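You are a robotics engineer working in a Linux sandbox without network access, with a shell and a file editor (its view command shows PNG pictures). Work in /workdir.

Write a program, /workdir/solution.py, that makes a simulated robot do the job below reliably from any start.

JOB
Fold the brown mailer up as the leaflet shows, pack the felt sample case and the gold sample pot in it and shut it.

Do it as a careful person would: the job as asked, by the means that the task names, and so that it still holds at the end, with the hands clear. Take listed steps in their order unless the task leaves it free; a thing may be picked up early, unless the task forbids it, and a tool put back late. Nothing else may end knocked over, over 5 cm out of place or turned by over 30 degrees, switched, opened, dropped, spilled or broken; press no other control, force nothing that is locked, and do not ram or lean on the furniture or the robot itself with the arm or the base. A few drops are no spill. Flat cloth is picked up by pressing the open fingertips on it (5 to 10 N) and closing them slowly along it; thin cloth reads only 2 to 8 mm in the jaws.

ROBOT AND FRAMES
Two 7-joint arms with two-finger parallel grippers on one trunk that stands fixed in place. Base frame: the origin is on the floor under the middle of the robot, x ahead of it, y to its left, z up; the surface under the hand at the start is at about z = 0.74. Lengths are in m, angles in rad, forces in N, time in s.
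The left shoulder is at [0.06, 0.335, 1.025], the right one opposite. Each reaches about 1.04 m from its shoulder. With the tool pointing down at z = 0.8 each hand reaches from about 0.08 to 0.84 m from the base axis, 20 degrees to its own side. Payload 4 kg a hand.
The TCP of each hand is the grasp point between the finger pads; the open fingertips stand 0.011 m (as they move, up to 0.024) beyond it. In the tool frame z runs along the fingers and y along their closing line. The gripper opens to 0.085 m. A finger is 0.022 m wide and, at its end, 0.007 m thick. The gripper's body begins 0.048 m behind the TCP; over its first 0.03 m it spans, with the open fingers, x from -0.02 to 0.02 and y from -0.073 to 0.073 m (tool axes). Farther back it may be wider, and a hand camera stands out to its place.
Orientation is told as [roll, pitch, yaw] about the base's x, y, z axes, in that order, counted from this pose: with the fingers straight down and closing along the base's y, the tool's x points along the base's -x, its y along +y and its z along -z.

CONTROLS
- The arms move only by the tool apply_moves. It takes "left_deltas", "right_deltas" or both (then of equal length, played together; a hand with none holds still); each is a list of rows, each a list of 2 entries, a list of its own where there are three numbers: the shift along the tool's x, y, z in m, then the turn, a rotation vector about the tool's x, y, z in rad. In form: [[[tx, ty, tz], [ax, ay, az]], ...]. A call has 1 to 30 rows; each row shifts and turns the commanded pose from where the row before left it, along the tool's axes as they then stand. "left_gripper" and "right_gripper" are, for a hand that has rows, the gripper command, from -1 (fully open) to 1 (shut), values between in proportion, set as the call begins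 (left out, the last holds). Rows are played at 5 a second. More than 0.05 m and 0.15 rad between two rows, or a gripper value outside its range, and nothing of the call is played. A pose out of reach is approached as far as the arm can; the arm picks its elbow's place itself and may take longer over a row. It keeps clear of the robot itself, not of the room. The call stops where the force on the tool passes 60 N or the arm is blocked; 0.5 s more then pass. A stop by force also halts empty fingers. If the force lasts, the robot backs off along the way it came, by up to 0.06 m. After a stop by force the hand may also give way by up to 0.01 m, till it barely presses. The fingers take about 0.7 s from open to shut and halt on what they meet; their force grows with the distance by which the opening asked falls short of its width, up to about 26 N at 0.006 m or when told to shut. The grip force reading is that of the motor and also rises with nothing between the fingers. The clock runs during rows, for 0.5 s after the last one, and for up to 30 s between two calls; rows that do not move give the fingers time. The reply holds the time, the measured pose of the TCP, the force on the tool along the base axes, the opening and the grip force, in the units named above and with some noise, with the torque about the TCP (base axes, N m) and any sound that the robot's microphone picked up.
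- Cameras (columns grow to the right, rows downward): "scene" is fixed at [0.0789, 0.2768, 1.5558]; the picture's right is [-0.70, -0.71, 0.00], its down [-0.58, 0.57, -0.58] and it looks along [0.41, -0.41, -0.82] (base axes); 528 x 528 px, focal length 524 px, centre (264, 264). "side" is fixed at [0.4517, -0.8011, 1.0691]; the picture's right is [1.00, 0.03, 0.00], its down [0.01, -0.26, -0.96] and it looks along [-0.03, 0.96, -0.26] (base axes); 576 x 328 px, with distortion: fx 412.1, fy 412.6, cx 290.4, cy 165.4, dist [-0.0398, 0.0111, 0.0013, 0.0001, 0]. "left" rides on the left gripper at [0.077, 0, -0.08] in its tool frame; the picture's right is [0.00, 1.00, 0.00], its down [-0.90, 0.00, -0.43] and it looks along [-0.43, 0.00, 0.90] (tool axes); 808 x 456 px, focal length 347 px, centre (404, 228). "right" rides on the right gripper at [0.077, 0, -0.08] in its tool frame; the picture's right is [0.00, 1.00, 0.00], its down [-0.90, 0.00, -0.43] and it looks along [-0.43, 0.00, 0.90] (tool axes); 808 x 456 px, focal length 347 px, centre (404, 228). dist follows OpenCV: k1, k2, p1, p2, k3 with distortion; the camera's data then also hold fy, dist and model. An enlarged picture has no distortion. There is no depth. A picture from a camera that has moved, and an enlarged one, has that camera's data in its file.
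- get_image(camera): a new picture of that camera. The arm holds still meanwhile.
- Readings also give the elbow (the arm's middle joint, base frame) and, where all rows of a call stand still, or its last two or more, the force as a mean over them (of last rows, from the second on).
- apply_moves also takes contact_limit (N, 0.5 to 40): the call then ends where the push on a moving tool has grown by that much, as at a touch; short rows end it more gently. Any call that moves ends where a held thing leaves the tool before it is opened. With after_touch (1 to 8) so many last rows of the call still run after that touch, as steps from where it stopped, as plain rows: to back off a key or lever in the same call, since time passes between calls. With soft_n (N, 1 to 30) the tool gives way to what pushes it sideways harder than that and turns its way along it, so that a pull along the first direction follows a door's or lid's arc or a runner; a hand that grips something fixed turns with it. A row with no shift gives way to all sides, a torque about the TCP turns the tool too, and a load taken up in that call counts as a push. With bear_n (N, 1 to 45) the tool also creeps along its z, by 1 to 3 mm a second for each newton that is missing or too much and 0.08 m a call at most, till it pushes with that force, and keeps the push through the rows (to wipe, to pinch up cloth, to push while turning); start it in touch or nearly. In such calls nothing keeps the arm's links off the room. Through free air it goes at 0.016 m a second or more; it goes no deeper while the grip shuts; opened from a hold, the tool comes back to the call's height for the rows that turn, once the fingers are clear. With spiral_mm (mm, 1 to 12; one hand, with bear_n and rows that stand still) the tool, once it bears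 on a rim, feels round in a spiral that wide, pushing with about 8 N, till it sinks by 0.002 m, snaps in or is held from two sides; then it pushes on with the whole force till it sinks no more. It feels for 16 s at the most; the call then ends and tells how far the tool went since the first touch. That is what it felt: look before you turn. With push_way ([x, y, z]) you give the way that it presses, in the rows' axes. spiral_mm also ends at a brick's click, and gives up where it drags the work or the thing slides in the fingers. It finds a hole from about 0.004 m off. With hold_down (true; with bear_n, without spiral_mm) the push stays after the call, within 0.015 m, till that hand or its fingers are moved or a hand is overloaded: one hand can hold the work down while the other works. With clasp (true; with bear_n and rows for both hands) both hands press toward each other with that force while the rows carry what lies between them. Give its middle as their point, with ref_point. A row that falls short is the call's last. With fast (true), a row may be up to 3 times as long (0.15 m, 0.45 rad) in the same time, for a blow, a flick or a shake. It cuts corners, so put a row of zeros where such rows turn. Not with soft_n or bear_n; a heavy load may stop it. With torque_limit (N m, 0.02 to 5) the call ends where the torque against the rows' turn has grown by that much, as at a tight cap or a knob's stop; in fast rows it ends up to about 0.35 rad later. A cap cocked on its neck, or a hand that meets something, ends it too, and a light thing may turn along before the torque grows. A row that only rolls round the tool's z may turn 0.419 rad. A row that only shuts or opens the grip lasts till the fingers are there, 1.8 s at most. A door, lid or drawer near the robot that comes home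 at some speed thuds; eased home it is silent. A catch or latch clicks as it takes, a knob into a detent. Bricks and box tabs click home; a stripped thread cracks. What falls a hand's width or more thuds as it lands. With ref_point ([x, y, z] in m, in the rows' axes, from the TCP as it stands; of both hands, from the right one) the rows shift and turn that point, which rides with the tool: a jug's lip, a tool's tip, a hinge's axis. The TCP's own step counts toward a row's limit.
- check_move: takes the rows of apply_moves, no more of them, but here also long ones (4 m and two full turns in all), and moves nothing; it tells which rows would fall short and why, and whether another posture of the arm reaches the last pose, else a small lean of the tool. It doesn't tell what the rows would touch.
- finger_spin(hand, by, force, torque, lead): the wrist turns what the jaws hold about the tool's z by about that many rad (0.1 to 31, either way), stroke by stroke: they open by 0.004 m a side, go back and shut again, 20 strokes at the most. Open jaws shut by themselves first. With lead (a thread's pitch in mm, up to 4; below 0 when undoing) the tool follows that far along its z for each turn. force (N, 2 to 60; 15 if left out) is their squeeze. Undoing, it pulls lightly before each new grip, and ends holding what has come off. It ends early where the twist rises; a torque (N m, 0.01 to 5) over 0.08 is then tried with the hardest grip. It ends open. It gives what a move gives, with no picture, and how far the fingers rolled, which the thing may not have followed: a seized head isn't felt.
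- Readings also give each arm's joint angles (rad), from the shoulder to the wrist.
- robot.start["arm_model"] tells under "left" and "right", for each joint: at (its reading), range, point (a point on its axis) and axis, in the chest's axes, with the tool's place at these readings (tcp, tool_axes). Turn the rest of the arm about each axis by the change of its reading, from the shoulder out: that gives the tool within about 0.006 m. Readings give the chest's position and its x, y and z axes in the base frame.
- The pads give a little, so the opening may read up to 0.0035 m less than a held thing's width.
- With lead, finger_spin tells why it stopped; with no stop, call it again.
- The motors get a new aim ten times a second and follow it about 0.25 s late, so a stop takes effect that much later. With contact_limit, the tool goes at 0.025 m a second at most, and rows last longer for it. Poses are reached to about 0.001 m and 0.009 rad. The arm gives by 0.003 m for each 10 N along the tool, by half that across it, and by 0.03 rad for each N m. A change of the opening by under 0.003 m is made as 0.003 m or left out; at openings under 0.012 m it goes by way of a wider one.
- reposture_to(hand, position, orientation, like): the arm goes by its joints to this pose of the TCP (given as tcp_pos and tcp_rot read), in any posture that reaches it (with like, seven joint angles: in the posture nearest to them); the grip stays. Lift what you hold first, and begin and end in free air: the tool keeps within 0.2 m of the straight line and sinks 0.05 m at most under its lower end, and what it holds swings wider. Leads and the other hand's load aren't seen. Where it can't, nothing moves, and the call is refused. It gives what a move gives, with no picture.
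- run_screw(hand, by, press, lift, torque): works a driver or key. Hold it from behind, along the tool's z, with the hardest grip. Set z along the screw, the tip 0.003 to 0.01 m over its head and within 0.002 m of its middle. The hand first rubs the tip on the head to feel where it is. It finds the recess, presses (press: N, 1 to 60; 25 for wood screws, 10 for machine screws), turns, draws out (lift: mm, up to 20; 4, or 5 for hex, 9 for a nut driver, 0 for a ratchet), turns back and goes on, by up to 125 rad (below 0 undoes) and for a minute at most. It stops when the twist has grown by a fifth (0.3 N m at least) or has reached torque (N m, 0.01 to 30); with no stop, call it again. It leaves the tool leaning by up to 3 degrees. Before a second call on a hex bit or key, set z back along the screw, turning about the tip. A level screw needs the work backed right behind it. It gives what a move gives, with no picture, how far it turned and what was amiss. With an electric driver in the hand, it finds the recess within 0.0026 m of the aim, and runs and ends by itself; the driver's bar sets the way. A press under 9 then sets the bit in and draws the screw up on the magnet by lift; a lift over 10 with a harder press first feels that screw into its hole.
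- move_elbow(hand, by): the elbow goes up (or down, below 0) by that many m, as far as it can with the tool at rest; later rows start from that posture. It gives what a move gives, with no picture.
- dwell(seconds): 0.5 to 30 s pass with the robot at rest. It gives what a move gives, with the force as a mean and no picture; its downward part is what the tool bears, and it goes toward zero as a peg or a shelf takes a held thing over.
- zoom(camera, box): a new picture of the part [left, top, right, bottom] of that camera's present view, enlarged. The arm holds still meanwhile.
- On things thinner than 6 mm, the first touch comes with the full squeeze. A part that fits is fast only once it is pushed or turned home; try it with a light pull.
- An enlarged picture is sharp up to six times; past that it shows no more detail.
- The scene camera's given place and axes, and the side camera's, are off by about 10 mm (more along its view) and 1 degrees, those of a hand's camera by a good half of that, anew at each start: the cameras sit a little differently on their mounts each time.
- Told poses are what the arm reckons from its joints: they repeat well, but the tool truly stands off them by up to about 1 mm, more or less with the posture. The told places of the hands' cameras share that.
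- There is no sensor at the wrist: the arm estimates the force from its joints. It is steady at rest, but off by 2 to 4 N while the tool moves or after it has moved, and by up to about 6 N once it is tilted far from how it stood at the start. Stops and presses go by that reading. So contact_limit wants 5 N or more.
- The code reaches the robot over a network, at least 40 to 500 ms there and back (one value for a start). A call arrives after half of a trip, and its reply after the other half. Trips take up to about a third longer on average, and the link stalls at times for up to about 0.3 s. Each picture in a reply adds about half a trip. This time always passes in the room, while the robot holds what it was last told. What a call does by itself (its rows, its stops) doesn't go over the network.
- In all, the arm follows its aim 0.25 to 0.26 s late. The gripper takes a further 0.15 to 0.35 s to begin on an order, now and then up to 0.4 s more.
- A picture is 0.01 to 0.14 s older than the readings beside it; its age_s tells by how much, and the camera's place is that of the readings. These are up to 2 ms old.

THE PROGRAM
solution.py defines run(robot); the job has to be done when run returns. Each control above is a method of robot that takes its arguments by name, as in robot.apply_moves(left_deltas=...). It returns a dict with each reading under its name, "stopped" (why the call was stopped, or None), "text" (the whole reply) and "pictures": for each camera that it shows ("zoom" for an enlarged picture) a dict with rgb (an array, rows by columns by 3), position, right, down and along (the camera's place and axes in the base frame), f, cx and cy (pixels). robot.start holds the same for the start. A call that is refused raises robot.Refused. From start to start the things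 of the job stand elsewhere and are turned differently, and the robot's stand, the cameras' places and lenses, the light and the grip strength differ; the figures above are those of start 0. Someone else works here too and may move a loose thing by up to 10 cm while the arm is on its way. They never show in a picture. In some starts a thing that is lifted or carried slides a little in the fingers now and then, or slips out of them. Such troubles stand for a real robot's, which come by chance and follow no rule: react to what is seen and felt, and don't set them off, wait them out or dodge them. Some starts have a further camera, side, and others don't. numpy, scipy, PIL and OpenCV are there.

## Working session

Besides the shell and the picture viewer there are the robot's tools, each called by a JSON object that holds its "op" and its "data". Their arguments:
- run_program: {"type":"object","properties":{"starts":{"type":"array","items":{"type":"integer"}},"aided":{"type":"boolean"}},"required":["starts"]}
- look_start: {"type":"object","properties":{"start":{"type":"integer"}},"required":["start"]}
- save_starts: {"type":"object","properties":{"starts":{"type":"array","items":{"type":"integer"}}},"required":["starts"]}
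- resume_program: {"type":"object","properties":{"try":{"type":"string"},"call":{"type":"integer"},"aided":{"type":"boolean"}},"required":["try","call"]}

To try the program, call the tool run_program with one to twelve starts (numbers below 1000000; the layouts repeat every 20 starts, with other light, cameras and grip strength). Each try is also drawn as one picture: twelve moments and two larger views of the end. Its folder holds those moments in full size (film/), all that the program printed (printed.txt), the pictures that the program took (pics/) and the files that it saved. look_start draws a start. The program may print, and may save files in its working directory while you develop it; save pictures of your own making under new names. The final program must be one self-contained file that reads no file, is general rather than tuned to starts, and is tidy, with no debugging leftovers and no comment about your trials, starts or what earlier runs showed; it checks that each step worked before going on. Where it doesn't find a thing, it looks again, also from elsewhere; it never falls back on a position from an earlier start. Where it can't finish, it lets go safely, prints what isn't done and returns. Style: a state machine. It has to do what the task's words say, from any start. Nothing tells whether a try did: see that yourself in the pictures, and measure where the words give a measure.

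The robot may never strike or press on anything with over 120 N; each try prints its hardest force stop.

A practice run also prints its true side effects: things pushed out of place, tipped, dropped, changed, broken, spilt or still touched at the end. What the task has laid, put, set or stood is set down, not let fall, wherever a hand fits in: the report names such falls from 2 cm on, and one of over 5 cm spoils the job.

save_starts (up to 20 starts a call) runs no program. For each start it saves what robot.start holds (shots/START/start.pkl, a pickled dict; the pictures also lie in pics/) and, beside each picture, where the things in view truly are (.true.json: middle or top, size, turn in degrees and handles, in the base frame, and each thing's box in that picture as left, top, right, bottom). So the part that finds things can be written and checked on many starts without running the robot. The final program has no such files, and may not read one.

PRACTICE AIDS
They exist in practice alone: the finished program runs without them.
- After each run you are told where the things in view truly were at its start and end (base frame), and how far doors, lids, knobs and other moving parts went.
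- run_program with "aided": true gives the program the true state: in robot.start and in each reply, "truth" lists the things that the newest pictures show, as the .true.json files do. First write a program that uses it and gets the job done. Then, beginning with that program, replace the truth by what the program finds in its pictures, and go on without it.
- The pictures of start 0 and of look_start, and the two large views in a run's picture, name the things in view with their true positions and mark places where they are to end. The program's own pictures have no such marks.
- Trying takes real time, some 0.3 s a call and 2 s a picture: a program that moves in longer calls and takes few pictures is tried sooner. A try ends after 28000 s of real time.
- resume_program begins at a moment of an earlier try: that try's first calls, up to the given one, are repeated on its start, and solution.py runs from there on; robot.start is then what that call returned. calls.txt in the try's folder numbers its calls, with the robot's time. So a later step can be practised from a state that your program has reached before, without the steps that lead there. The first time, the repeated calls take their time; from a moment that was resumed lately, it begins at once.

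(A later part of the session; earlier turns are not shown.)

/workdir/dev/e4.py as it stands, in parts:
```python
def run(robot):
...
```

View /workdir/runs/004_start14/leaf.png

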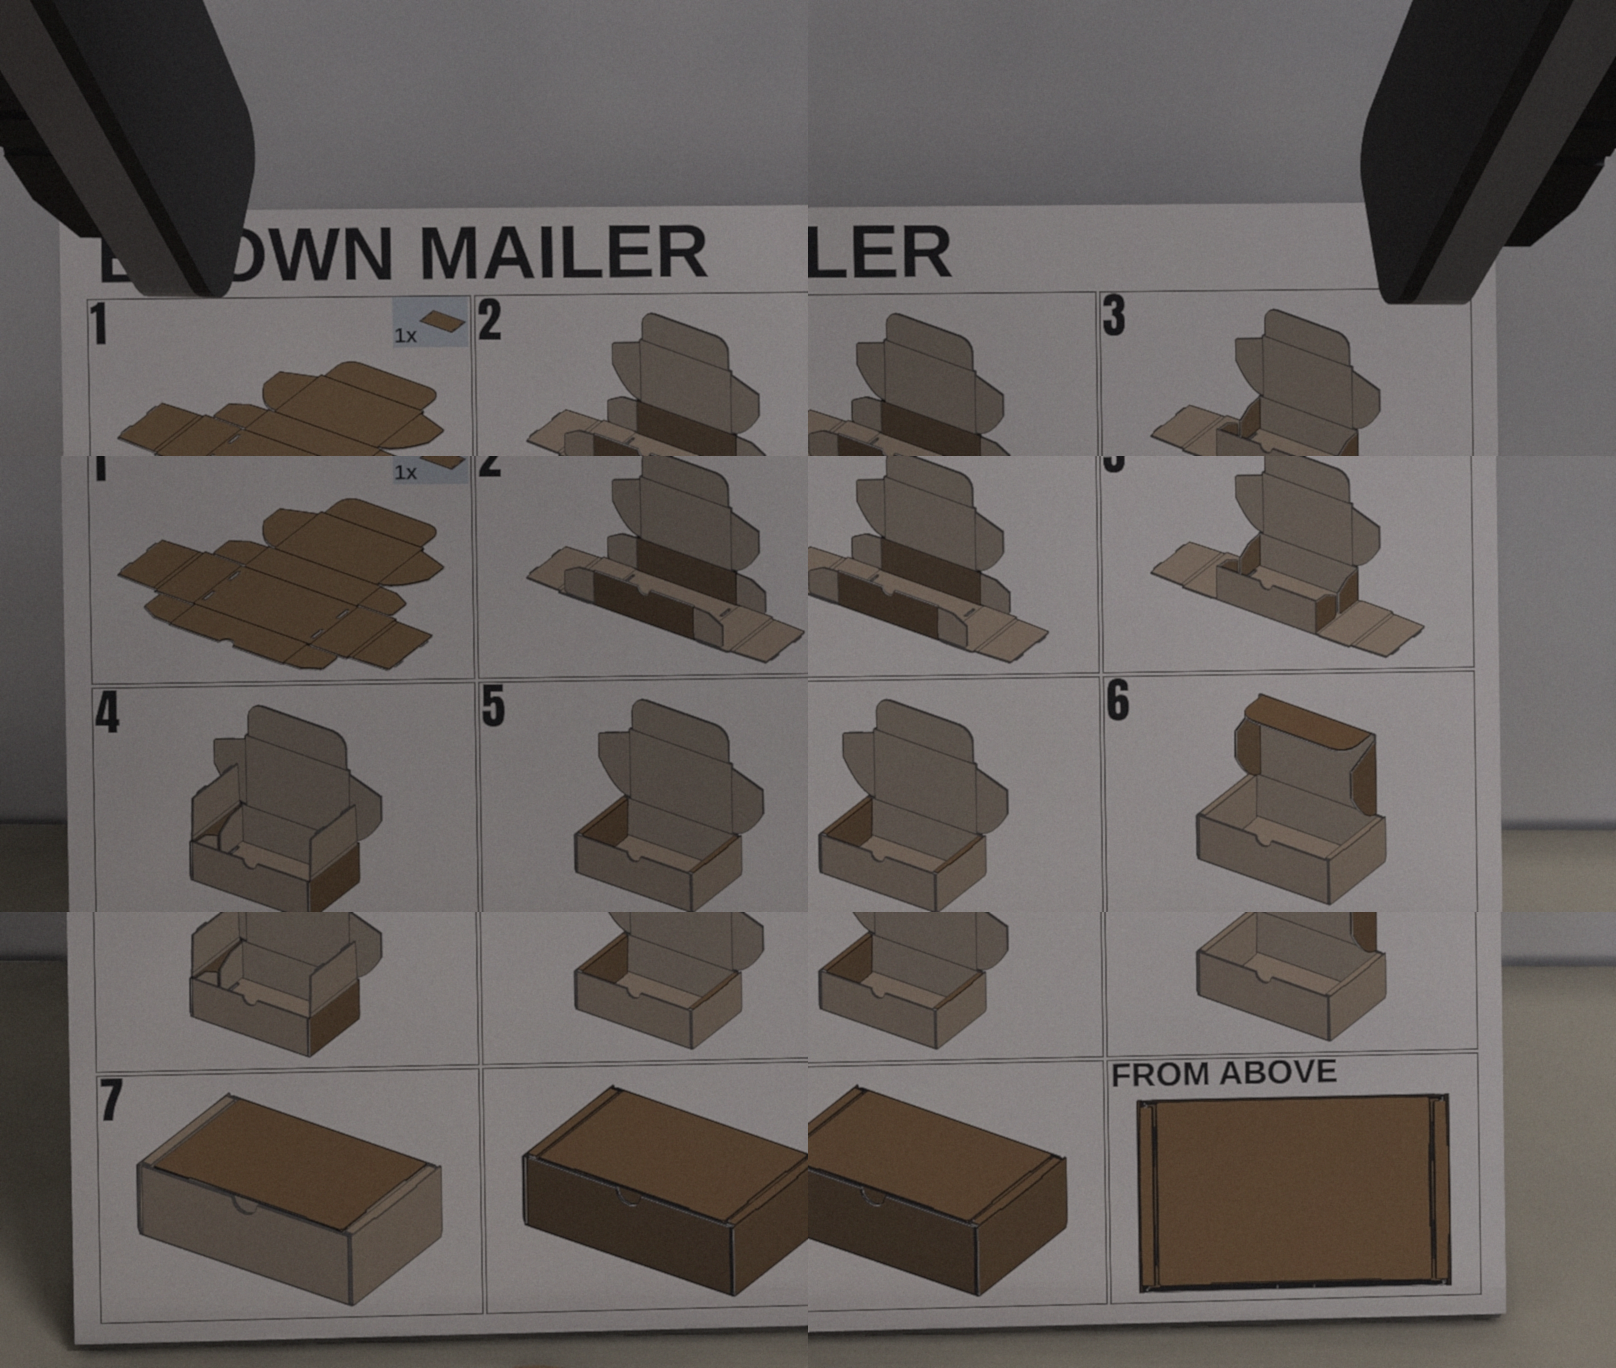

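View /workdir/runs/019_start0/s2.png

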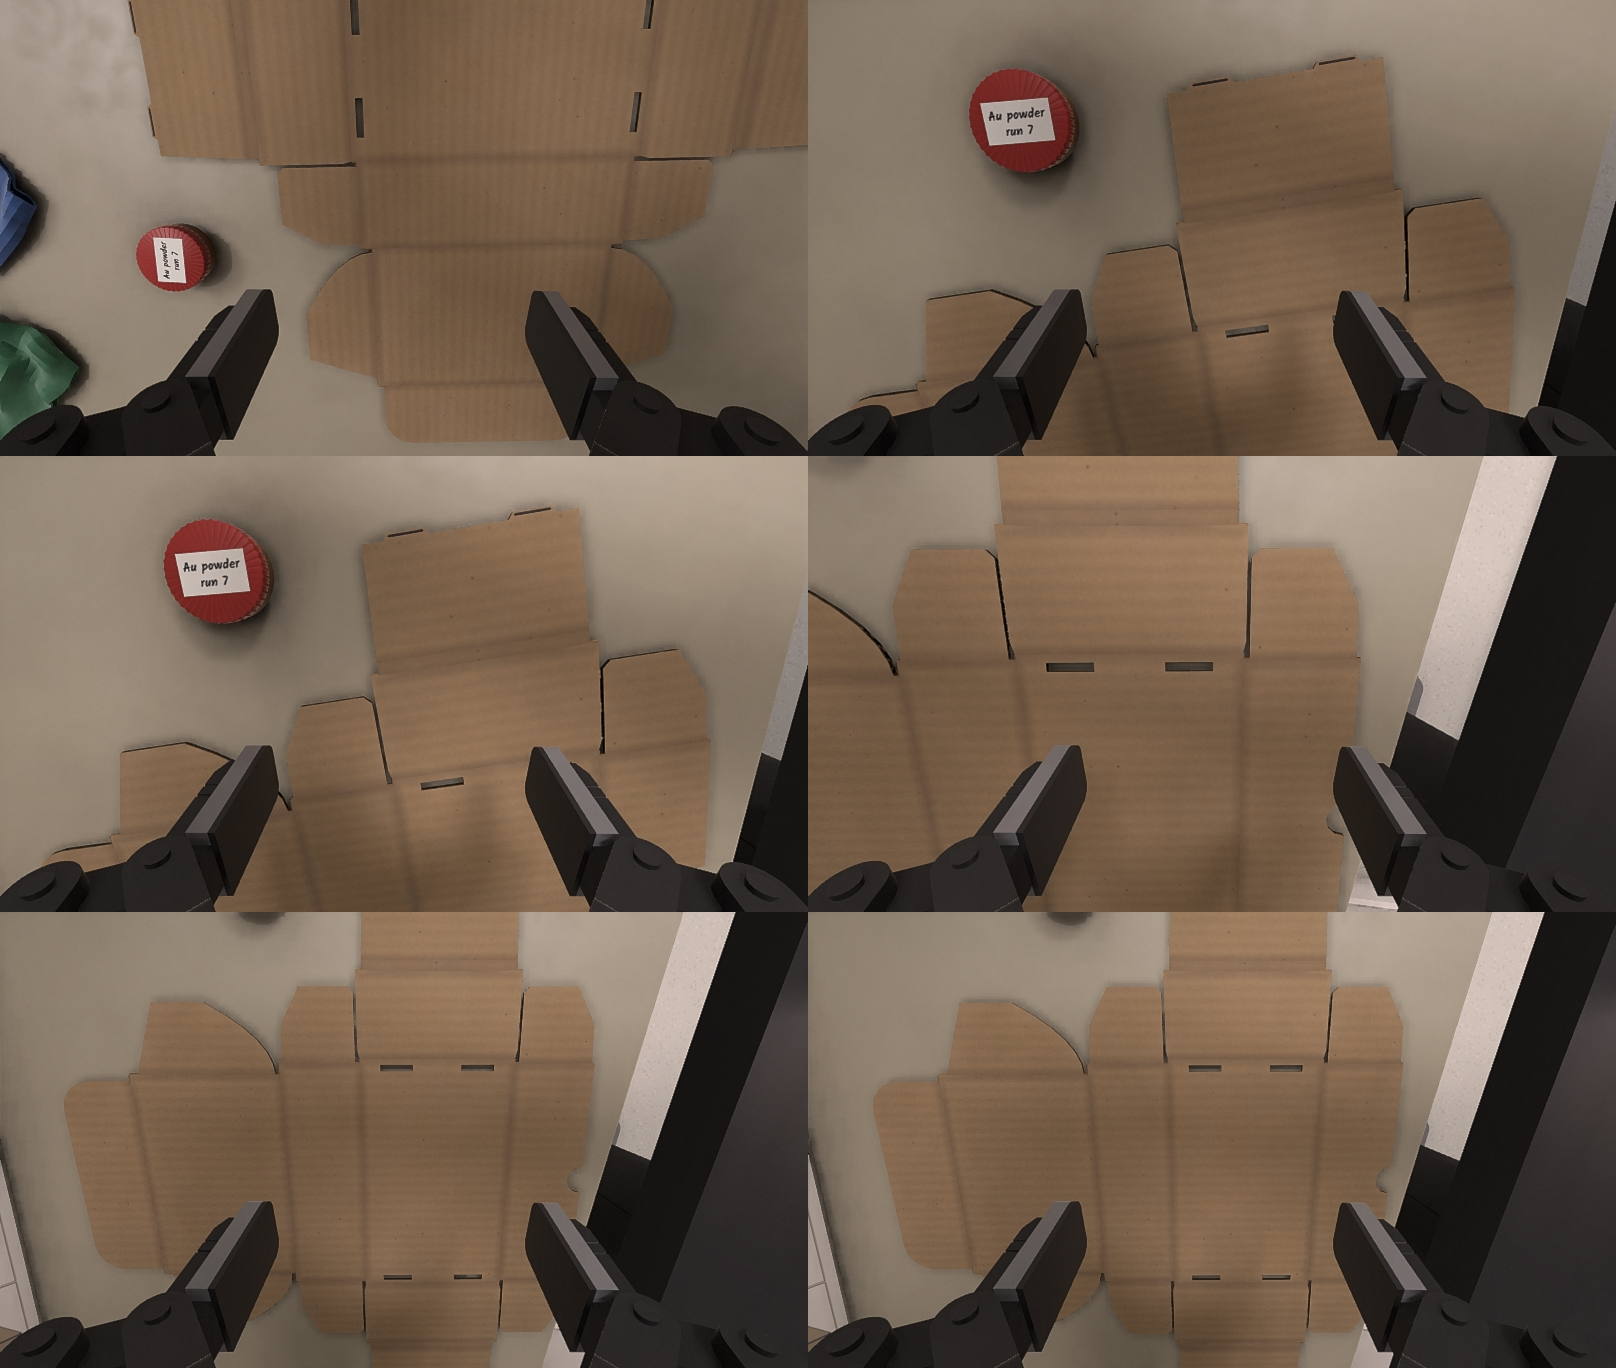

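```bash
cd /workdir; cat dev/rect.py; cat dev/e4.py; cat dev/geo.py | head -60; cat runs/019_start0/printed.txt | head -60; cat shots/0/pics/*scene*.true.json | head -150
```

```text
import pickle,numpy as np,cv2
from PIL import Image
pics=pickle.load(open('runs/005_start14/tops.pkl','rb'))
for p in pics: print(p['position'],p['along'],p['f'])
def rect(p,c,yaw,z=0.743,x0=-0.24,x1=0.24,y0=-0.13,y1=0.29,s=3000):
    X,Y=np.meshgrid(np.arange(x0,x1,1/s),np.arange(y1,y0,-1/s))
    a=np.radians(yaw)
    P=np.stack([c[0]+X*np.cos(a)-Y*np.sin(a),c[1]+X*np.sin(a)+Y*np.cos(a),0*X+z],-1)-p['position']
    d=P@p['along']
    u=P@p['right']/d*p['f']+p['cx']-0.5; v=P@p['down']/d*p['f']+p['cy']-0.5
    return cv2.remap(p['rgb'],u.astype('f'),v.astype('f'),cv2.INTER_CUBIC)
a=rect(pics[1],[0.466,-0.018],-97); b=rect(pics[3],[0.466,-0.018],-97)
o=np.where((a.sum(2)>0)[...,None],a,b)
o=np.clip(o*1.7,0,255).astype('uint8')
for x in np.arange(-0.22,0.23,0.02):
    cv2.putText(o,f'{x*1000:.0f}',(int((x+0.24)*3000)-12,1250),0,0.45,(255,255,0),1); cv2.line(o,(int((x+0.24)*3000),1228),(int((x+0.24)*3000),1238),(255,255,0))
for y in np.arange(-0.12,0.29,0.02):
    cv2.putText(o,f'{y*1000:.0f}',(12,int((0.29-y)*3000)+4),0,0.45,(255,255,0),1); cv2.line(o,(0,int((0.29-y)*3000)),(10,int((0.29-y)*3000)),(255,255,0))
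Image.fromarray(o).save('t.png')
def run(robot):
    g=Rig(robot)
    cam=robot.start['pictures']['side']
    def zb(p,half):
        d=np.array(p)-cam['position']; z=d@cam['along']; u=d@cam['right']/z*cam['f']+cam['cx']; v=d@cam['down']/z*cam['f']+cam['cy']
        h=half/z*cam['f']; return [max(0,int(u-h*1.75)),max(0,int(v-h)),min(575,int(u+h*1.75)),min(327,int(v+h))]
    out=[]
    g.go('left',[0.4,0.45,1.1])
    p=np.array([0.44,-0.2,0.9])
    for yaw,grip in ((0,-1),(90,-1),(90,1),(90,0)):
        R=Rx(D(-12))@Rz(D(yaw))@R0
        g.go('right',p,R,g=grip,n=14)
        for k,half in ((0.1,0.14),(0.025,0.06)):
            if k==0.1 and grip==0: continue
            out.append((g.meas('right'),g.pic('side',zb(p-R[:,2]*k,half))))
    pickle.dump(out,open('hand.pkl','wb'))
    g.sheet(cols=3,w=576)
    c=np.array([0.378,-0.091,0]); B=Rz(D(-80.8))
    W=lambda x,y,z: c+B@np.array([x,y,0])/1000+[0,0,0.74+z/1000]
    pics=[]
    for (x,y,yaw,z) in ((60,100,0,230),(160,40,90,170),(60,180,90,170),(80,-40,90,170),(0,80,90,330),(0,80,180,330)):
        R=Rz(D(9+yaw))@Rof([0,0.2,0])
        g.go('right',W(x,y,z)-R@[0.077,0,-0.08]-(R@[-0.43,0,0.9])*[1,1,0]*z/1000,R,g=-1)
        pics.append(g.pic('right'))
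    pickle.dump(pics,open('tops.pkl','wb'))
    g.sheet('s2.png',cols=2,w=808)
import json,glob,numpy as np,collections
from scipy.optimize import least_squares
S=[]
for s in range(20):
    th={}
    for f in glob.glob(f'shots/{s}/pics/*.true.json'):
        for t in json.load(open(f))['things']: th[t['name'].replace('brown mailer ','')]=t
    S.append(th)
keys=sorted({(n,k) for th in S for n,t in th.items() if 'pivot' in t for k in('pivot','centre','handles') if k in t})
poses=[np.array([*th['brown mailer']['centre'][:2],np.radians(th['brown mailer']['yaw'])]) for th in S]
def get(th,n,k):
    v=th[n][k]; return np.array(v[0] if k=='handles' else v)[:2]
for it in range(10):
    M={}
    for n,k in keys:
        L=[]
        for th,p in zip(S,poses):
            if n in th:
                d=get(th,n,k)-p[:2]; c,s=np.cos(p[2]),np.sin(p[2]); L.append([c*d[0]+s*d[1],-s*d[0]+c*d[1]])
        M[n,k]=(np.mean(L,0),np.std(L,0),len(L))
    for i,th in enumerate(S):
        def f(p):
            c,s=np.cos(p[2]),np.sin(p[2]); R=np.array([[c,-s],[s,c]])
            return np.concatenate([p[:2]+R@M[n,k][0]-get(th,n,k) for n,k in keys if n in th]+[p[:2]-th['brown mailer']['centre'][:2]])
        poses[i]=least_squares(f,poses[i]).x
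for k,v in M.items(): print(k,np.round(v[0]*1000,1),np.round(v[1]*1000,1),v[2])
np.save('dev/true_poses.npy',np.array(poses))
names=collections.Counter(n for th in S for n in th); print(names)
  # right hand out of reach, approached as far as the arm can: row 13 (row 13: joint 6, 7 at its end (1 is at the shoulder); short by 0.009 m and 0.122 rad)
  !off right 0.0097
  # right hand out of reach, approached as far as the arm can: row 1 (row 1: joint 6, 7 at its end (1 is at the shoulder); short by 0.03 m and 0.035 rad)
  !off right 0.1627
  # right hand out of reach, approached as far as the arm can: row 4 (row 4: joint 6, 7 at its end (1 is at the shoulder); short by 0.024 m and 0.0 rad)
  !off right 0.0909
  # right hand out of reach, approached as far as the arm can: row 1 (row 1: joint 6, 7 at its end (1 is at the shoulder); short by 0.009 m and 0.122 rad)
  !off right 0.1098
{"time_s": 0.0, "things": [{"name": "brown mailer", "centre": [0.378, -0.091, 0.741], "size": [0.186, 0.113, 0.003], "yaw": -81.0, "tilt": 0, "foot_top_z": [0.74, 0.743], "box": [230, 254, 340, 358]}, {"name": "felt sample case", "centre": [0.473, 0.232, 0.748], "size": [0.058, 0.042, 0.017], "yaw": 121.0, "tilt": 0, "foot_top_z": [0.74, 0.757], "box": [86, 363, 126, 405]}, {"name": "brown mailer inside", "top": [0.382, -0.09, 0.743], "size": [0.142, 0.086], "yaw": -81.0}, {"name": "gold sample pot", "centre": [0.528, -0.282, 0.748], "size": [0.044, 0.044, 0.017], "yaw": -175.0, "tilt": 0, "foot_top_z": [0.74, 0.757], "box": [288, 190, 310, 211]}, {"name": "brown mailer left lid wing", "centre": [0.53, 0.039, 0.741], "handles": [[0.538, 0.061, 0.741]], "moves": "turns", "axis": [0.99, 0.16, 0.0], "pivot": [0.531, 0.017, 0.741], "now": 0.0, "shut_open": [90.0, 0.0], "box": [155, 273, 207, 308]}, {"name":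 "brown mailer left back ear", "centre": [0.443, 0.036, 0.741], "handles": [[0.436, 0.055, 0.741]], "moves": "turns", "axis": [0.99, 0.16, 0.0], "pivot": [0.449, 0.012, 0.741], "now": 0.0, "shut_open": [90.0, 0.0], "box": [194, 305, 230, 341]}, {"name": "brown mailer right inner wall", "centre": [0.409, -0.277, 0.741], "handles": [[0.412, -0.298, 0.741]], "moves": "turns", "axis": [-0.99, -0.16, 0.0], "pivot": [0.404, -0.248, 0.741], "now": 0.0, "shut_open": [90.0, 0.0], "box": [310, 217, 369, 260]}, {"name": "brown mailer left inner wall", "centre": [0.347, 0.094, 0.741], "handles": [[0.344, 0.115, 0.741]], "moves": "turns", "axis": [0.99, 0.16, 0.0], "pivot": [0.352, 0.066, 0.741], "now": 0.0, "shut_open": [90.0, 0.0], "box": [187, 351, 258, 414]}, {"name": "brown mailer right wall top", "centre": [0.403, -0.245, 0.741], "moves": "turns", "axis": [-0.99, -0.16, 0.0], "pivot": [0.403, -0.241, 0.741], "now": 0.0, "shut_open": [90.0, 0.0], "box": [308, 233, 356, 262]}, {"name": "brown mailer left wall top", "centre": [0.352, 0.063, 0.741], "moves": "turns", "axis": [0.99, 0.16, 0.0], "pivot": [0.353, 0.059, 0.741], "now": 0.0, "shut_open": [90.0, 0.0], "box": [208, 349, 260, 387]}, {"name": "brown mailer left outer wall", "centre": [0.358, 0.03, 0.741], "moves": "turns", "axis": [0.99, 0.16, 0.0], "pivot": [0.363, 0.001, 0.741], "now": -0.0, "shut_open": [90.0, 0.0], "box": [208, 323, 283, 386]}, {"name": "brown mailer right outer wall", "centre": [0.398, -0.212, 0.741], "moves": "turns", "axis": [-0.99, -0.16, 0.0], "pivot": [0.393, -0.183, 0.741], "now": -0.0, "shut_open": [90.0, 0.0], "box": [290, 234, 357, 284]}, {"name": "brown mailer right back ear", "centre": [0.48, -0.191, 0.741], "handles": [[0.48, -0.211, 0.741]], "moves": "turns", "axis": [-0.99, -0.16, 0.0], "pivot":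 [0.478, -0.166, 0.741], "now": 0.0, "shut_open": [90.0, 0.0], "box": [266, 228, 301, 254]}, {"name": "brown mailer lid", "centre": [0.546, -0.063, 0.741], "moves": "turns", "axis": [0.16, -0.99, 0.0], "pivot": [0.492, -0.072, 0.741], "now": -0.0, "shut_open": [90.0, 0.0], "box": [163, 217, 261, 301]}, {"name": "brown mailer tuck flap", "centre": [0.626, -0.05, 0.741], "handles": [[0.644, -0.047, 0.741]], "moves": "turns", "axis": [0.16, -0.99, 0.0], "pivot": [0.6, -0.054, 0.741], "now": -0.0, "shut_open": [90.0, 0.0], "box": [149, 210, 217, 269]}, {"name": "brown mailer right front ear", "centre": [0.313, -0.218, 0.741], "handles": [[0.32, -0.237, 0.741]], "moves": "turns", "axis": [-0.99, -0.16, 0.0], "pivot": [0.307, -0.194, 0.741], "now": -0.0, "shut_open": [90.0, 0.0], "box": [341, 268, 372, 301]}]}
```

```bash
cd /workdir; cat > dev/rect2.py <<'E'
import pickle,numpy as np,cv2
from PIL import Image
pics=pickle.load(open('runs/019_start0/tops.pkl','rb'))
tp=np.load('dev/true_poses.npy')[0]
p=pics[4]
# homography from known features: slot centres etc. fitted via camera model refinement by hand
def rect(p,c,a,z=0.7428,x0=-0.02,x1=0.23,y0=-0.13,y1=0.29,s=4000):
    X,Y=np.meshgrid(np.arange(x0,x1,1/s),np.arange(y1,y0,-1/s))
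    P=np.stack([c[0]+X*np.cos(a)-Y*np.sin(a),c[1]+X*np.sin(a)+Y*np.cos(a),0*X+z],-1)-p['position']
    d=P@p['along']
    u=P@p['right']/d*p['f']+p['cx']-0.5; v=P@p['down']/d*p['f']+p['cy']-0.5
    o=cv2.remap(p['rgb'],u.astype('f'),v.astype('f'),cv2.INTER_CUBIC)
    for x in np.arange(0,0.23,0.02):
        cv2.putText(o,f'{x*1000:.0f}',(int((x-x0)*s)-12,o.shape[0]-8),0,0.45,(255,255,0),1)
    for y in np.arange(-0.12,0.29,0.02):
        cv2.putText(o,f'{y*1000:.0f}',(12,int((y1-y)*s)+4),0,0.45,(255,255,0),1)
    for x in np.arange(0,0.23,0.02):
      for y in np.arange(-0.12,0.29,0.02):
        cv2.circle(o,(int((x-x0)*s),int((y1-y)*s)),1,(255,255,0),-1)
    return o
Image.fromarray(np.hstack([rect(pics[4],tp[:2],tp[2]),rect(pics[0],tp[:2],tp[2],x1=0.17)])).save('t.png')
E
python3 dev/rect2.py; python3 dev/geo.py
```

```text
('back wall', 'centre') [ 0.  86.2] [0.2 0.2] 18
('back wall', 'pivot') [-0.1 56.4] [0.3 0.3] 18
('front wall', 'centre') [ -0.  -85.8] [0.2 0.2] 8
('front wall', 'pivot') [ -0.2 -56.6] [0.2 0.3] 8
('left back ear', 'centre') [-114.9   84.7] [0.3 0.3] 18
('left back ear', 'handles') [-134.5   80.8] [0.3 0.3] 18
('left back ear', 'pivot') [-90.   86.7] [0.3 0.2] 18
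('left front ear', 'centre') [-114.8  -84.5] [0.2 0.3] 9
('left front ear', 'handles') [-134.5  -80.6] [0.3 0.2] 9
('left front ear', 'pivot') [-90.1 -86.7] [0.2 0.3] 9
('left inner wall', 'centre') [-1.883e+02  1.000e-01] [0.3 0.2] 15
('left inner wall', 'handles') [-2.094e+02  2.000e-01] [0.3 0.2] 15
('left inner wall', 'pivot') [-1.591e+02  1.000e-01] [0.2 0.3] 15
('left lid wing', 'centre') [-103.6  171.4] [0.3 0.2] 16
('left lid wing', 'handles') [-123.9  183.1] [0.3 0.3] 16
('left lid wing', 'pivot') [-82.  168.8] [0.2 0.3] 16
('left outer wall', 'centre') [-1.231e+02  1.000e-01] [0.3 0.3] 18
('left outer wall', 'pivot') [-93.3   0.1] [0.2 0.3] 18
('left wall top', 'centre') [-1.56e+02 -1.00e-01] [0.3 0.2] 17
('left wall top', 'pivot') [-1.524e+02  1.000e-01] [0.3 0.3] 17
('lid', 'centre') [1.000e-01 1.704e+02] [0.3 0.3] 14
('lid', 'pivot') [1.000e-01 1.157e+02] [0.3 0.2] 14
('right back ear', 'centre') [114.9  84.5] [0.3 0.3] 20
('right back ear', 'handles') [134.4  80.7] [0.3 0.3] 20
('right back ear', 'pivot') [89.8 86.6] [0.3 0.3] 20
('right front ear', 'centre') [114.6 -84.8] [0.3 0.2] 12
('right front ear', 'handles') [134.2 -80.8] [0.3 0.3] 12
('right front ear', 'pivot') [ 89.9 -86.9] [0.3 0.2] 12
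('right inner wall', 'centre') [188.   -0.2] [0.3 0.3] 18
('right inner wall', 'handles') [ 2.093e+02 -2.000e-01] [0.3 0.3] 18
('right inner wall', 'pivot') [ 1.591e+02 -1.000e-01] [0.2 0.3] 18
('right lid wing', 'centre') [103.6 171.1] [0.2 0.2] 8
('right lid wing', 'handles') [124.1 182.8] [0.2 0.2] 8
('right lid wing', 'pivot') [ 82.3 168.8] [0.2 0.3] 8
('right outer wall', 'centre') [123.  -0.] [0.3 0.2] 19
('right outer wall', 'pivot') [93.2 -0. ] [0.2 0.2] 19
('right wall top', 'centre') [155.8  -0.3] [0.2 0.3] 18
('right wall top', 'pivot') [ 1.522e+02 -1.000e-01] [0.3 0.3] 18
('tuck flap', 'centre') [2.000e-01 2.513e+02] [0.3 0.3] 10
('tuck flap', 'handles') [ -0.  269.3] [0.3 0.3] 10
('tuck flap', 'pivot') [-1.00e-01  2.25e+02] [0.2 0.2] 10
Counter({'brown mailer': 20, 'felt sample case': 20, 'inside': 20, 'gold sample pot': 20, 'right back ear': 20, 'right outer wall': 19, 'left back ear': 18, 'right inner wall': 18, 'right wall top': 18, 'left outer wall': 18, 'back wall': 18, 'left wall top': 17, 'left lid wing': 16, 'left inner wall': 15, 'lid': 14, 'right front ear': 12, 'tuck flap': 10, 'left front ear': 9, 'front wall': 8, 'right lid wing': 8, 'mailer leaflet': 2})
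```

View /workdir/t.png

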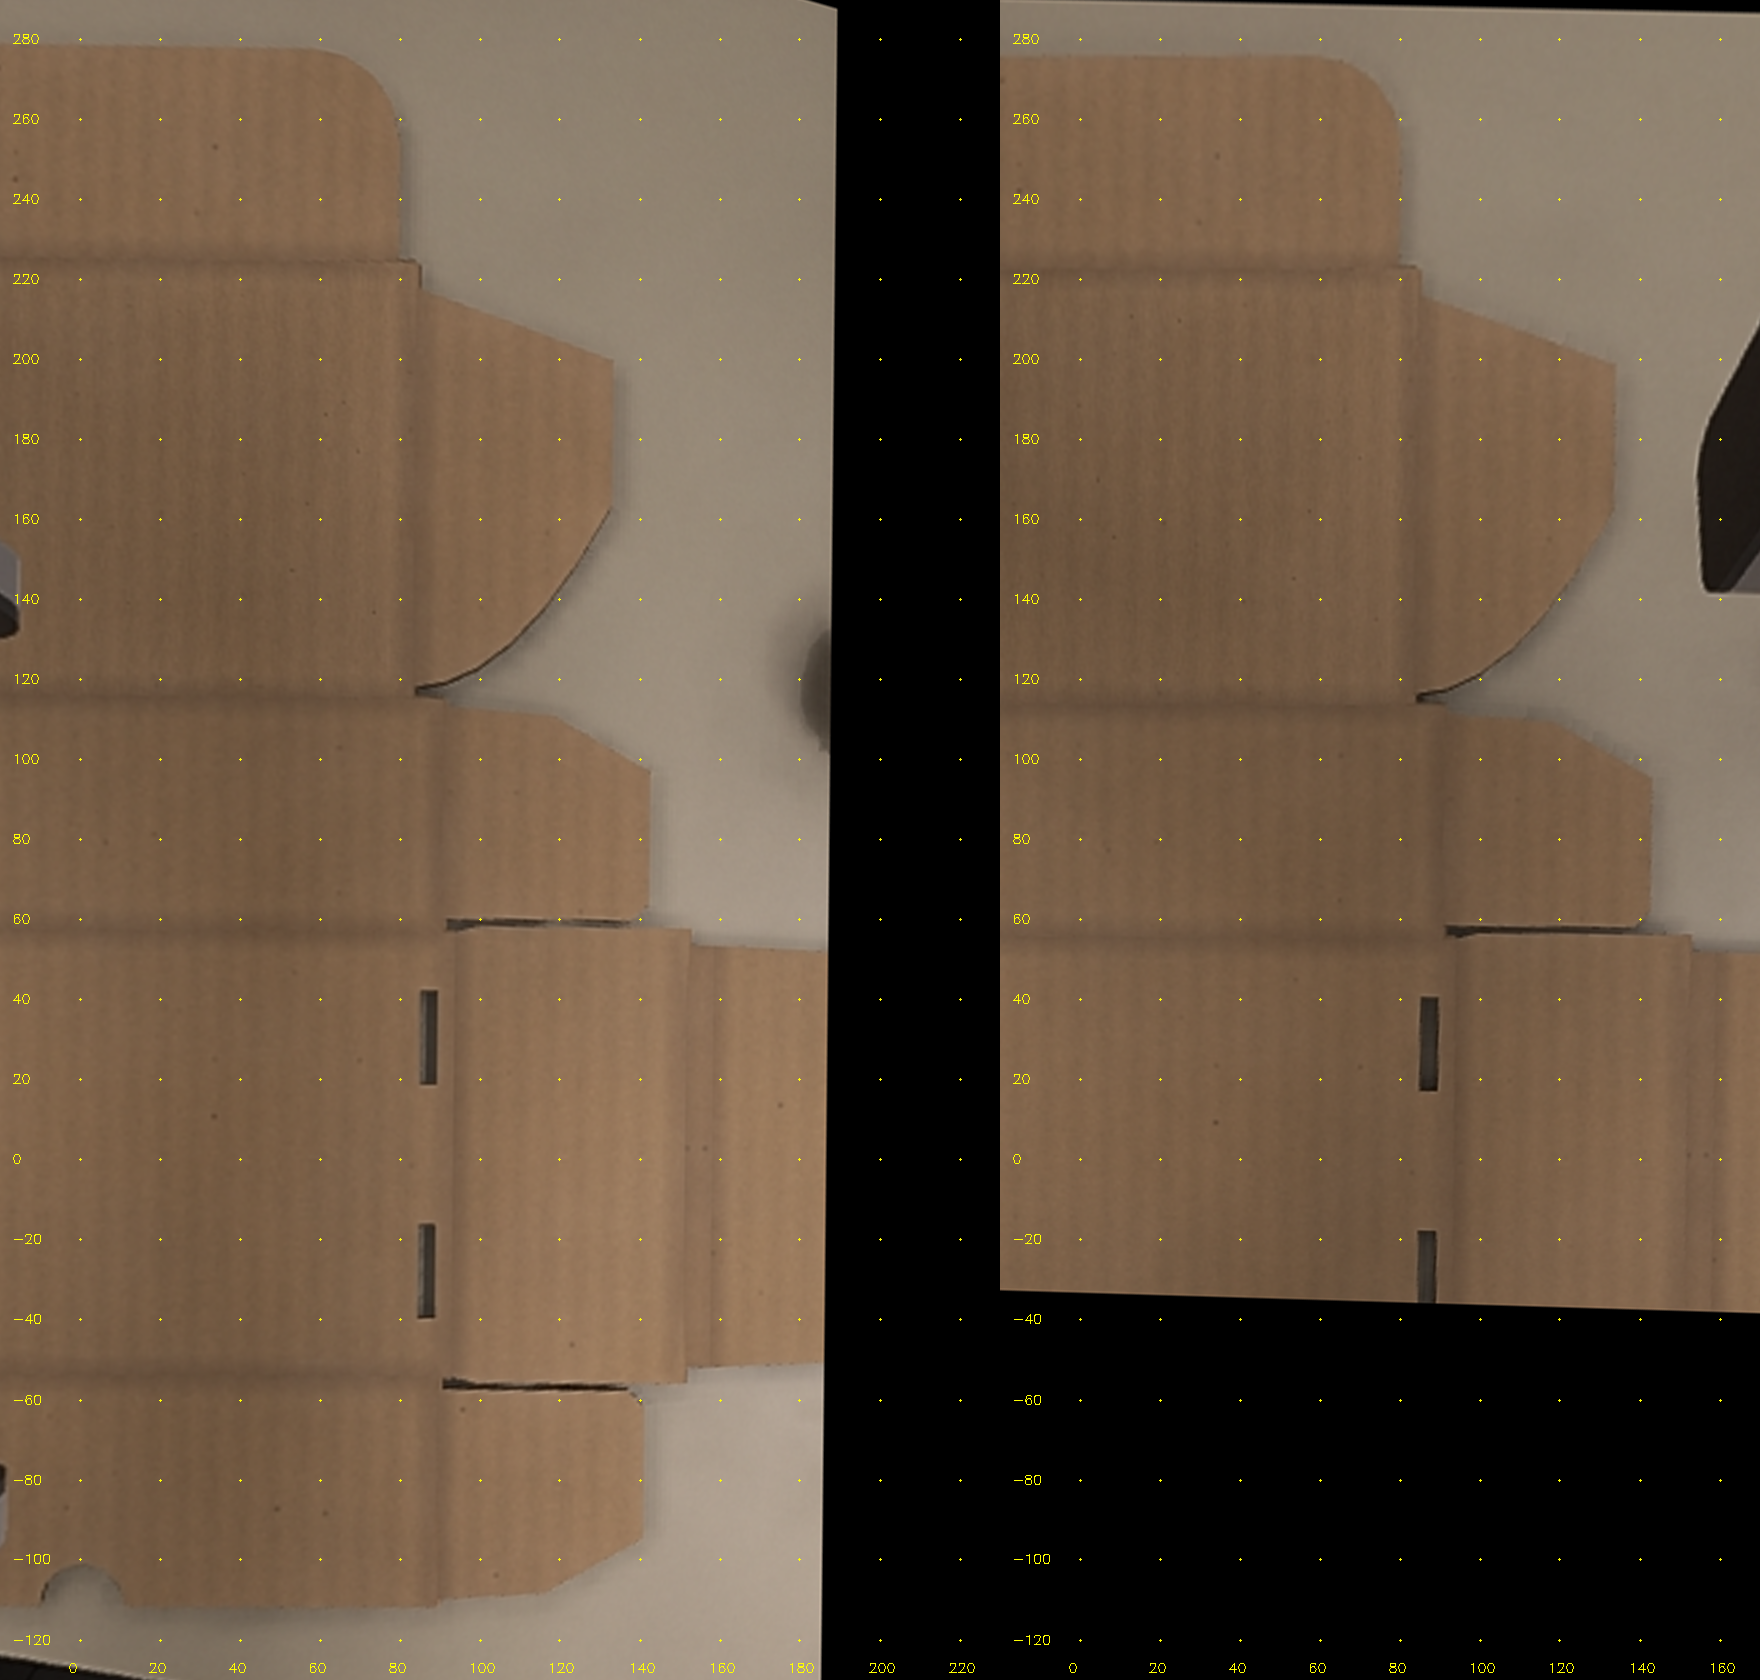

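```bash
cd /workdir; cat dev/handpics.py; python3 -c "
import pickle,json
s=pickle.load(open('shots/0/start.pkl','rb'))
print(s.keys()); print(json.dumps(s['arm_model']))
print(s['text'][:1500])
"; python3 dev/handpics.py; python3 -c "
import os
for g in ('egl','osmesa'):
    import subprocess
    print(g,subprocess.run(['python3','-c','import mujoco;m=mujoco.MjModel.from_xml_string(\"<mujoco/>\");r=mujoco.Renderer(m);print(1)'],env=dict(os.environ,MUJOCO_GL=g),capture_output=True,text=True).stdout)
"; which gcc cc
```

```text
import pickle,numpy as np,cv2
from PIL import Image
out=pickle.load(open('runs/019_start0/hand.pkl','rb'))
def plane(k,ax,a0,a1,z0,z1,s):
    (p,R),pic=out[k]
    A,Z=np.meshgrid(np.arange(a0,a1,1/s),np.arange(z0,z1,1/s))
    P=p+A[...,None]/1000*R[:,ax]+Z[...,None]/1000*R[:,2]-pic['position']
    d=P@pic['along']; u=P@pic['right']/d*pic['f']+pic['cx']-.5; v=P@pic['down']/d*pic['f']+pic['cy']-.5
    o=cv2.remap(pic['rgb'],u.astype('f'),v.astype('f'),cv2.INTER_CUBIC)
    o=(255*(o/255.)**0.55).astype('uint8')
    st=20
    for a in range(int(np.ceil(a0/st)*st),a1,st): cv2.line(o,(int((a-a0)*s),0),(int((a-a0)*s),o.shape[0]),(255,255,0) if a==0 else (0,160,255),1); cv2.putText(o,str(a),(int((a-a0)*s)+2,12),0,0.4,(255,0,0))
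    for z in range(int(np.ceil(z0/st)*st),z1,st): cv2.line(o,(0,int((z-z0)*s)),(o.shape[1],int((z-z0)*s)),(255,255,0) if z==0 else (0,160,255),1); cv2.putText(o,str(z),(2,int((z-z0)*s)-2),0,0.4,(255,0,0))
    return o
a=np.hstack([plane(0,0,-90,130,-250,50,2.5),plane(2,1,-110,110,-250,50,2.5),plane(4,1,-110,110,-250,50,2.5)])
b=np.hstack([plane(1,0,-55,55,-80,40,5),plane(5,1,-55,55,-80,40,5),plane(6,1,-55,55,-80,40,5)])
Image.fromarray(np.vstack([a,b])).save('t.png')
dict_keys(['stopped', 'text', 'time', 'left_tcp_pos', 'left_tcp_rot', 'left_ft_force', 'left_wrist_torque', 'left_gripper_width', 'left_finger_force', 'left_joint angles', 'left_elbow', 'right_tcp_pos', 'right_tcp_rot', 'right_ft_force', 'right_wrist_torque', 'right_gripper_width', 'right_finger_force', 'right_joint angles', 'right_elbow', 'chest position', 'chest axes', 'pictures', 'arm_model'])
{"left": {"at": [-0.06999, 0.56933, -0.72588, 1.37689, 0.37839, 1.335, 2.4761], "range": [[-3.05433, 3.05433], [-2.19911, 2.19911], [-3.05433, 3.05433], [0.03491, 2.53073], [-3.05433, 3.05433], [-2.04204, 2.04204], [-3.05433, 3.05433]], "point": [[0.06, 0.33, -0.1284], [0.0596, 0.3354, 0.0], [0.1723, 0.3496, 0.1772], [0.2822, 0.3526, 0.3567], [0.4386, 0.2226, 0.3103], [0.5196, 0.159, 0.2856], [0.5197, 0.159, 0.1181]], "axis": [[0.0, 0.0, -1.0], [-0.0699, 0.9976, 0.0], [0.5378, 0.0377, 0.8422], [0.5055, 0.7851, -0.3579], [0.7657, -0.5994, -0.2333], [0.6166, 0.7872, 0.0014], [0.0011, 0.0009, -1.0]], "slides": [false, false, false, false, false, false, false], "tcp": [0.5199, 0.1592, -0.0239], "tool_axes": [[-1.0, -0.001, -0.0011], [-0.001, 1.0, 0.0009], [0.0011, 0.0009, -1.0]]}, "right": {"at": [-0.91595, 0.66061, -1.62036, 1.62717, 0.65991, 1.55648, 2.41327], "range": [[-3.05433, 3.05433], [-2.19911, 2.19911], [-3.05433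, 3.05433], [0.03491, 2.53073], [-3.05433, 3.05433], [-2.04204, 2.04204], [-3.05433, 3.05433]], "point": [[0.06, -0.33, -0.1284], [0.0557, -0.3333, 0.0], [0.1293, -0.4395, 0.1661], [0.2046, -0.5381, 0.3361], [0.3568, -0.3956, 0.3371], [0.4357, -0.3249, 0.3356], [0.4356, -0.3248, 0.1681]], "axis": [[0.0, 0.0, 1.0], [0.7931, 0.6091, 0.0], [-0.3737, 0.4867, -0.7896], [-0.5196, 0.5953, 0.6129], [-0.746, -0.6658, 0.0142], [-0.6658, 0.7461, -0.0001], [-0.0002, 0.0, 1.0]], "slides": [false, false, false, false, false, false, false], "tcp": [0.4357, -0.3248, 0.0261], "tool_axes": [[-1.0, -0.0003, -0.0002], [-0.0003, 1.0, 0.0], [0.0002, 0.0, -1.0]]}}
time: 0.0
left_tcp_pos: [0.5196, 0.1595, 1.0008]
left_tcp_rot: [0.002, -0.002, 0.002]
left_ft_force: [0.0, 0.0, 0.0]
left_wrist_torque: [0.0, 0.0, 0.0]
left_gripper_width: 0.0851
left_finger_force: 0.1
left_joint angles: [-0.07, 0.569, -0.726, 1.377, 0.379, 1.335, 2.477]
left_elbow: [0.282, 0.3529, 1.381]
right_tcp_pos: [0.4359, -0.3245, 1.0511]
right_tcp_rot: [0.0, 0.0, 0.0]
right_ft_force: [0.0, 0.0, 0.0]
right_wrist_torque: [0.0, 0.0, 0.0]
right_gripper_width: 0.0851
right_finger_force: 0.0
right_joint angles: [-0.916, 0.661, -1.62, 1.627, 0.66, 1.557, 2.414]
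right_elbow: [0.2049, -0.538, 1.361]
chest position: [0.0, -0.0001, 1.0248]
chest axes: [[1.0, 0.0004, 0.0], [-0.0004, 1.0, 0.0], [0.0, 0.0, 1.0]]
egl 
osmesa which: no gcc in (/usr/local/sbin:/usr/local/bin:/usr/sbin:/usr/bin:/sbin:/bin)
which: no cc in (/usr/local/sbin:/usr/local/bin:/usr/sbin:/usr/bin:/sbin:/bin)
```

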